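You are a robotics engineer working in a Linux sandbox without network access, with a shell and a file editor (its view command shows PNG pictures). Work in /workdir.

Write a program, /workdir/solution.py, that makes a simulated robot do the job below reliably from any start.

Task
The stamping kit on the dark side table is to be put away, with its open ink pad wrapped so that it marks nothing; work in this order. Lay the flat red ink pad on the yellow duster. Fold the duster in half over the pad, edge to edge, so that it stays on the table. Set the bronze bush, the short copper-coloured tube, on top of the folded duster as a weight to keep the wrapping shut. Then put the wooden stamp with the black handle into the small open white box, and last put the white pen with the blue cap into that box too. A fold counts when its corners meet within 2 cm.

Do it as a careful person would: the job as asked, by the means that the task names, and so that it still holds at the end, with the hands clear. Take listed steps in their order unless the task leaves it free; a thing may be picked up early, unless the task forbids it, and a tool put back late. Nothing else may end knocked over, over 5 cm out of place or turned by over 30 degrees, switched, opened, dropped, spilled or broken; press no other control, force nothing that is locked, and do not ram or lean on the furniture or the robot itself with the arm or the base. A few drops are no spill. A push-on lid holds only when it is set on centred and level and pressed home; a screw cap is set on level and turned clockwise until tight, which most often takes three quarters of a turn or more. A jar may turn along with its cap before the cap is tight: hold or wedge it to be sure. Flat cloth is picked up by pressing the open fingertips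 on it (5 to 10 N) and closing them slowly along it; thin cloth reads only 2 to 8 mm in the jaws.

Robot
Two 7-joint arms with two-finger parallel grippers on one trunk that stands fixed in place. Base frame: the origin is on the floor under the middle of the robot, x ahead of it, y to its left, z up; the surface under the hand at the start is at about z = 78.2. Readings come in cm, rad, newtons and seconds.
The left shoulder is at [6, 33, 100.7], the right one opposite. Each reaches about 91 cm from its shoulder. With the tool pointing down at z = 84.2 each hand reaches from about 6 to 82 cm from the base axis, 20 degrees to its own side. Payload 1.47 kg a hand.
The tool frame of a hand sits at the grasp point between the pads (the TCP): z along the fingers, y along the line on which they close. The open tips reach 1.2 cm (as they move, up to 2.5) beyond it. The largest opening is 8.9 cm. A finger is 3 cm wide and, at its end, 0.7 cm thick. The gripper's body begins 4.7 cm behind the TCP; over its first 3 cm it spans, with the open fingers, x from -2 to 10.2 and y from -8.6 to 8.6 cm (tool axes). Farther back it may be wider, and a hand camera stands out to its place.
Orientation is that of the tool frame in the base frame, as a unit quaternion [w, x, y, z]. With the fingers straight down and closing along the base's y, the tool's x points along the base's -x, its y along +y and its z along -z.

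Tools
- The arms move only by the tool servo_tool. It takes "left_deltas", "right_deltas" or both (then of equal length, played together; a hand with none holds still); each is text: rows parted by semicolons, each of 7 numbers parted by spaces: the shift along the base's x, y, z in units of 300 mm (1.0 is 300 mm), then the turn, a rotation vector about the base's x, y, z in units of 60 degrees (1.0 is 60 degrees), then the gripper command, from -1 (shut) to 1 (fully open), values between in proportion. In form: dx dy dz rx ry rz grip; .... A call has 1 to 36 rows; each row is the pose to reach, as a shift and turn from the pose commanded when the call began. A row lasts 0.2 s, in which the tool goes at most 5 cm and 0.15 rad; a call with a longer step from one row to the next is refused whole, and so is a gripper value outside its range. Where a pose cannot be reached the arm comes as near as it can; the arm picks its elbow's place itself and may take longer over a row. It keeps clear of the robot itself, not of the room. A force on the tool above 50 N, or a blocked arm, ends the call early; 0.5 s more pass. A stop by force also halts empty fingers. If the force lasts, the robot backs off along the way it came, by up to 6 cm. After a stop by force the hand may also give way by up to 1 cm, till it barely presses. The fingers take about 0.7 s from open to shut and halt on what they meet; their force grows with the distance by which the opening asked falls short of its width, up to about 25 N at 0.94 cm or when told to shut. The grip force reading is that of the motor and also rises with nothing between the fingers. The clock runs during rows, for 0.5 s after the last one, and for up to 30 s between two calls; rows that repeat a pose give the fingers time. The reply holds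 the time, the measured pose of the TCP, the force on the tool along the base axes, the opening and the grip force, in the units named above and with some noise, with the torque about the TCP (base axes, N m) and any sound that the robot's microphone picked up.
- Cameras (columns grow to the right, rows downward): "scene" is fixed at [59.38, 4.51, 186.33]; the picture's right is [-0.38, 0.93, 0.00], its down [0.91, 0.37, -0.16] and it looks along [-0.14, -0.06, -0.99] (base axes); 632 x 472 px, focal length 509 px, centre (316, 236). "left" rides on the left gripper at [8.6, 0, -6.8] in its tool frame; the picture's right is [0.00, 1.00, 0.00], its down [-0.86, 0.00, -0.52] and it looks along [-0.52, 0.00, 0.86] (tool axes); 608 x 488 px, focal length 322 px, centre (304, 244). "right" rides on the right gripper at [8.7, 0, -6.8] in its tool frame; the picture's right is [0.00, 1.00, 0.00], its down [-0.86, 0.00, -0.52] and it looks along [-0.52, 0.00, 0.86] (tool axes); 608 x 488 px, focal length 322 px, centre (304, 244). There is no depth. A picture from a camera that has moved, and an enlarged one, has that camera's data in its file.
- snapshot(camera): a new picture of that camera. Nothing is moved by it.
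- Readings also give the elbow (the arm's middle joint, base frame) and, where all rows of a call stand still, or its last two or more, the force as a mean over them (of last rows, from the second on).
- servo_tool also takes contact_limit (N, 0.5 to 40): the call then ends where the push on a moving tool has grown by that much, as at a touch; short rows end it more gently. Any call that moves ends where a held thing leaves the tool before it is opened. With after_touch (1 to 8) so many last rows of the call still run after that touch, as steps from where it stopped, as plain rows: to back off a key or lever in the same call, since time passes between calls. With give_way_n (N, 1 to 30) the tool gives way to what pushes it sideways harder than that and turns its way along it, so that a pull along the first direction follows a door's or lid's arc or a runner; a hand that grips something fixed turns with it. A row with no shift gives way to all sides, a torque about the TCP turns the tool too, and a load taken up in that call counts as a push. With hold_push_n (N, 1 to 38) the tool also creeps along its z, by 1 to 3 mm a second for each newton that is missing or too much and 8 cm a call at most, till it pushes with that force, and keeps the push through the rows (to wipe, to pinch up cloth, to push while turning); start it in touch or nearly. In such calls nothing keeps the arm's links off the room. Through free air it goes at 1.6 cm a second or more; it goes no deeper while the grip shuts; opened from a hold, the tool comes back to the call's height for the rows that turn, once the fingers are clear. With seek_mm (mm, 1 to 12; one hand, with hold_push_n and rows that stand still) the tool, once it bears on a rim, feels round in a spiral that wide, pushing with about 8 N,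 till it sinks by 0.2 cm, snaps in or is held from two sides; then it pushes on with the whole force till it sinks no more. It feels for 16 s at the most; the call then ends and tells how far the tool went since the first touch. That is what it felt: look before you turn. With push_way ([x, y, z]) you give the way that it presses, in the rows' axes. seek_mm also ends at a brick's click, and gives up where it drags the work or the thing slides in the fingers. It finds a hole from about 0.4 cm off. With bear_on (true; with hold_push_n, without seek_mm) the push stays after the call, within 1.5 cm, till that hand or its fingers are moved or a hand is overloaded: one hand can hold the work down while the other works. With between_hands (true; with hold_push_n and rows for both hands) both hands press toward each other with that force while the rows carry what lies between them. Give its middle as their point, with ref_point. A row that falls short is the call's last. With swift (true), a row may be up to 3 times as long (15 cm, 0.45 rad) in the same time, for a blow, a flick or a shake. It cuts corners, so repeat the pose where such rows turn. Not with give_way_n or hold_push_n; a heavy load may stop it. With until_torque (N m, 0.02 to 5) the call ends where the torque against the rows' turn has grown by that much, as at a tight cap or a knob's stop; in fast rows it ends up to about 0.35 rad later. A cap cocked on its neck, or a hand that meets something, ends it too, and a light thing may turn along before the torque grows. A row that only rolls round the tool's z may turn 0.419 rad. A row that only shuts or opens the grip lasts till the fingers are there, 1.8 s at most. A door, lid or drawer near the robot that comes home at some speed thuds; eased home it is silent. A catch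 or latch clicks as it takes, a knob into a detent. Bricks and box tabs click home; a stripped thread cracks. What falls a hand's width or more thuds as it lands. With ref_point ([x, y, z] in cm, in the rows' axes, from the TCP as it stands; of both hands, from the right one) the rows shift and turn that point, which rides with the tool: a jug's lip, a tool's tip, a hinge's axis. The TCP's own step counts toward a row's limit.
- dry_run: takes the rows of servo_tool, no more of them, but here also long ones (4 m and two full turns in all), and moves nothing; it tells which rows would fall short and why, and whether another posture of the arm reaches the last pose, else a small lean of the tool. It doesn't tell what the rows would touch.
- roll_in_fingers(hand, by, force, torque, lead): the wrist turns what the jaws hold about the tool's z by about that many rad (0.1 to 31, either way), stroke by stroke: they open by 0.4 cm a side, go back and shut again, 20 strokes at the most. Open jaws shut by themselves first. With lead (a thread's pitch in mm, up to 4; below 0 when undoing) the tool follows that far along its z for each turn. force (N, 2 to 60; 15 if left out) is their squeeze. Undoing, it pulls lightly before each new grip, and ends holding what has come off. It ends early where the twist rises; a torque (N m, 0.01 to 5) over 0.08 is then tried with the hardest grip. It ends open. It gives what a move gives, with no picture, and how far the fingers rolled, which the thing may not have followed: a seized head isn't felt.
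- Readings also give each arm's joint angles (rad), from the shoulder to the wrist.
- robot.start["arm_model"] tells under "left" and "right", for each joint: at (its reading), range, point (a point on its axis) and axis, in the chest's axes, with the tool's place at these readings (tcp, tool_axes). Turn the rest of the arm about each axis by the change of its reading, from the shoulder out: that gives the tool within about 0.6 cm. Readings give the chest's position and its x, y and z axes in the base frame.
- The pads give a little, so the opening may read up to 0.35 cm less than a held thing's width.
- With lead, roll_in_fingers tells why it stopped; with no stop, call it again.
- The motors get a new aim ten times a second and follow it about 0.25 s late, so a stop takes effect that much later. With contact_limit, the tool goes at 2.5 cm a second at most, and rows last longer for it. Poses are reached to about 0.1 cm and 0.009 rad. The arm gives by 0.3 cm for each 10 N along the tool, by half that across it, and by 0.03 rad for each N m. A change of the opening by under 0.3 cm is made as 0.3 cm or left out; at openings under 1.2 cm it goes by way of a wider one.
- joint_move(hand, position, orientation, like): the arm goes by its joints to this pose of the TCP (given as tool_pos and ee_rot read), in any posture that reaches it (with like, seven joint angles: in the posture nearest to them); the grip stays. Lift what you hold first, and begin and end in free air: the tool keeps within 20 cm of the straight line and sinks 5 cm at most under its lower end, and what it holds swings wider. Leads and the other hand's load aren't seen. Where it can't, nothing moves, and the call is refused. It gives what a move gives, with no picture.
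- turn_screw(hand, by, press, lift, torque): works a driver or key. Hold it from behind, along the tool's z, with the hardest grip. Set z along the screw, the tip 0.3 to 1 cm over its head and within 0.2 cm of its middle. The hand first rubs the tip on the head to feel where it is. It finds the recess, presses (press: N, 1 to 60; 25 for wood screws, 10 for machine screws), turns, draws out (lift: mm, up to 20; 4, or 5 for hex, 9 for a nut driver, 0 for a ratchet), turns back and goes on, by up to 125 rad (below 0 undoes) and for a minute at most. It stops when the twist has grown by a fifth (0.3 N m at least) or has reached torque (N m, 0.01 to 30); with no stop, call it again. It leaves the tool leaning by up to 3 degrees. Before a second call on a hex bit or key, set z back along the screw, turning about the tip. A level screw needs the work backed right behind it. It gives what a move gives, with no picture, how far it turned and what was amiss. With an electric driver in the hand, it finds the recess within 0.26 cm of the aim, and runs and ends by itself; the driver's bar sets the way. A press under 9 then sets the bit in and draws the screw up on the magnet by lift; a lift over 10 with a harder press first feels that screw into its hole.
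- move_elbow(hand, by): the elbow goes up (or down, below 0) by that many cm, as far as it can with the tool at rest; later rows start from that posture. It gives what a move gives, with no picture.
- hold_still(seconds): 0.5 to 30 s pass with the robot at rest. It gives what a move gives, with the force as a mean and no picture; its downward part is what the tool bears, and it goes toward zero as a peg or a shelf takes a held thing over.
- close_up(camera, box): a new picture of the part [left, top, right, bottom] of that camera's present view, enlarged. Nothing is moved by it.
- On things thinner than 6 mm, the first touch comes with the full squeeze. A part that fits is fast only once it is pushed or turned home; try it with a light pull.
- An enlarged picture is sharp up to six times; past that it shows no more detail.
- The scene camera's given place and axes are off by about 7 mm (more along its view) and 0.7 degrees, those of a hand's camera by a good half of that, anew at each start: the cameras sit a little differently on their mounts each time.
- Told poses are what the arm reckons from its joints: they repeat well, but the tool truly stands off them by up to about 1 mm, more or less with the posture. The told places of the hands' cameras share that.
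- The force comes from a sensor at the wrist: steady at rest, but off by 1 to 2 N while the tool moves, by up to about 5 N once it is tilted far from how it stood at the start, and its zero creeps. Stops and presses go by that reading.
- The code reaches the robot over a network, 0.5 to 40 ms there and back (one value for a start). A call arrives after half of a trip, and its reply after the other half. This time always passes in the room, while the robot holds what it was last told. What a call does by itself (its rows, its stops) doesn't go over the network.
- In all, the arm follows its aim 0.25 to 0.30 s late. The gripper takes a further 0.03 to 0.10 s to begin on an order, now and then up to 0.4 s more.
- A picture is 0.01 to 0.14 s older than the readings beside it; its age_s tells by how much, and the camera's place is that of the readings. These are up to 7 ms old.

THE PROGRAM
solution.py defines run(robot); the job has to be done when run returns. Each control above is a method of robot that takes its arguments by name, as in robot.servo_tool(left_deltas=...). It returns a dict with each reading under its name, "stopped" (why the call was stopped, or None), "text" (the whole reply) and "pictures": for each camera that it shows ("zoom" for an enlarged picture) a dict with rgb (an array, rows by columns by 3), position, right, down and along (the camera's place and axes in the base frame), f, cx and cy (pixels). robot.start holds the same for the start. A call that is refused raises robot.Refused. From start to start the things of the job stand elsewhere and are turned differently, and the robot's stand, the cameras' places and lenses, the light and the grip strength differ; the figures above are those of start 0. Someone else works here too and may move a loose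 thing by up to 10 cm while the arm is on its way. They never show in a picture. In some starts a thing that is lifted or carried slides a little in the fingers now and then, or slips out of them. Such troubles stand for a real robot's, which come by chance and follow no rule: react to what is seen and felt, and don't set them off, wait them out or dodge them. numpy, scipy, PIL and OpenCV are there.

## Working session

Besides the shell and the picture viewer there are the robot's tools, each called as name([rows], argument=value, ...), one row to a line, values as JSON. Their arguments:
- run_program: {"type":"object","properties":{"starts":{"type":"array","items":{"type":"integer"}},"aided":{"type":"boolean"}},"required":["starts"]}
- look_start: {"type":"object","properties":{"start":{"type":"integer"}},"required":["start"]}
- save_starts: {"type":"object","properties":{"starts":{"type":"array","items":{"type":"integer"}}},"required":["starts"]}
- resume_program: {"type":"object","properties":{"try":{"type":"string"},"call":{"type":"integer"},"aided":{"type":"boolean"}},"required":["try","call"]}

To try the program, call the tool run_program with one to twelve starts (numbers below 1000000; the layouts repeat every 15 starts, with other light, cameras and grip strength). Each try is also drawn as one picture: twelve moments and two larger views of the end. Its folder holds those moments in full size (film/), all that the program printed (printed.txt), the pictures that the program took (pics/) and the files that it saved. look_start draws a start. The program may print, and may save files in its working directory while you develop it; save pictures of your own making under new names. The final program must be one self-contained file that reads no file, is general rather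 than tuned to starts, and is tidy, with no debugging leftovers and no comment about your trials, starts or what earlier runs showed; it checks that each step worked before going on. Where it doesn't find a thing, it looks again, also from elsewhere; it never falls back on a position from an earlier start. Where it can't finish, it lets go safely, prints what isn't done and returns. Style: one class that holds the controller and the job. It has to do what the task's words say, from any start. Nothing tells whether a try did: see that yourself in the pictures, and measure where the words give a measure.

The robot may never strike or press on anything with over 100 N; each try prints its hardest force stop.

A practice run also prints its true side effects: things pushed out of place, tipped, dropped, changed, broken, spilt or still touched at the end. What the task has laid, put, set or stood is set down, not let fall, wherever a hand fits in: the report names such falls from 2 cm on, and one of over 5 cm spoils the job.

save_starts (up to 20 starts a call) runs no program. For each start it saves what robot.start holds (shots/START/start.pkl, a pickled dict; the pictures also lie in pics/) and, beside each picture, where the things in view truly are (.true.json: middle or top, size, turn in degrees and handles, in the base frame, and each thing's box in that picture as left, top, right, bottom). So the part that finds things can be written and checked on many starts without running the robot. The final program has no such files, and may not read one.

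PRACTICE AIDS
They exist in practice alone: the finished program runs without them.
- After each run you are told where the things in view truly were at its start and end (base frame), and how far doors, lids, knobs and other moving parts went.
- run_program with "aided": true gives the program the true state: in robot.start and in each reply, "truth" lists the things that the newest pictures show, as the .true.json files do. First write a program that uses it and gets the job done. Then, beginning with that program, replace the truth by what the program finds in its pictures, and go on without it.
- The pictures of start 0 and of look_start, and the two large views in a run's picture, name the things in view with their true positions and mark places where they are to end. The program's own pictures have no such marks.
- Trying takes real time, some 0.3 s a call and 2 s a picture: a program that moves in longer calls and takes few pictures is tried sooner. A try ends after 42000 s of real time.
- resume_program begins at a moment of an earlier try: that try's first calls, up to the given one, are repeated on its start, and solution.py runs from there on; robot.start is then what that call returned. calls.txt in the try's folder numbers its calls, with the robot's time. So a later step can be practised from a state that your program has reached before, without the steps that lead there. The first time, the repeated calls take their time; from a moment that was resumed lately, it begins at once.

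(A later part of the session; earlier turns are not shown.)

View /tmp/ends.png

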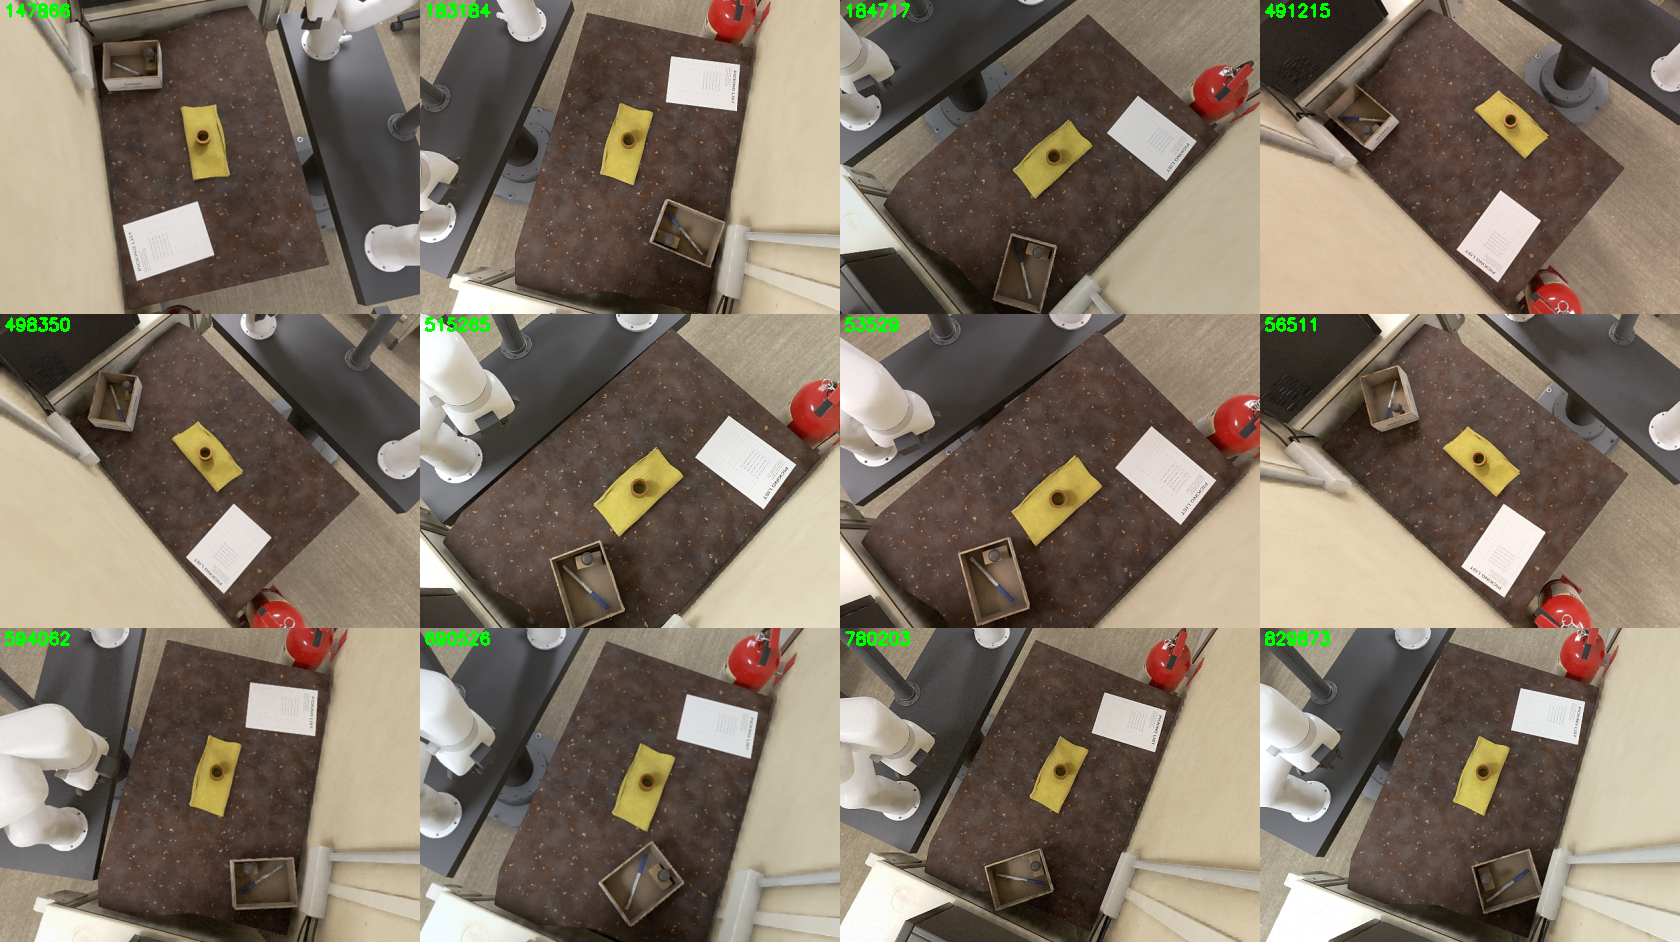

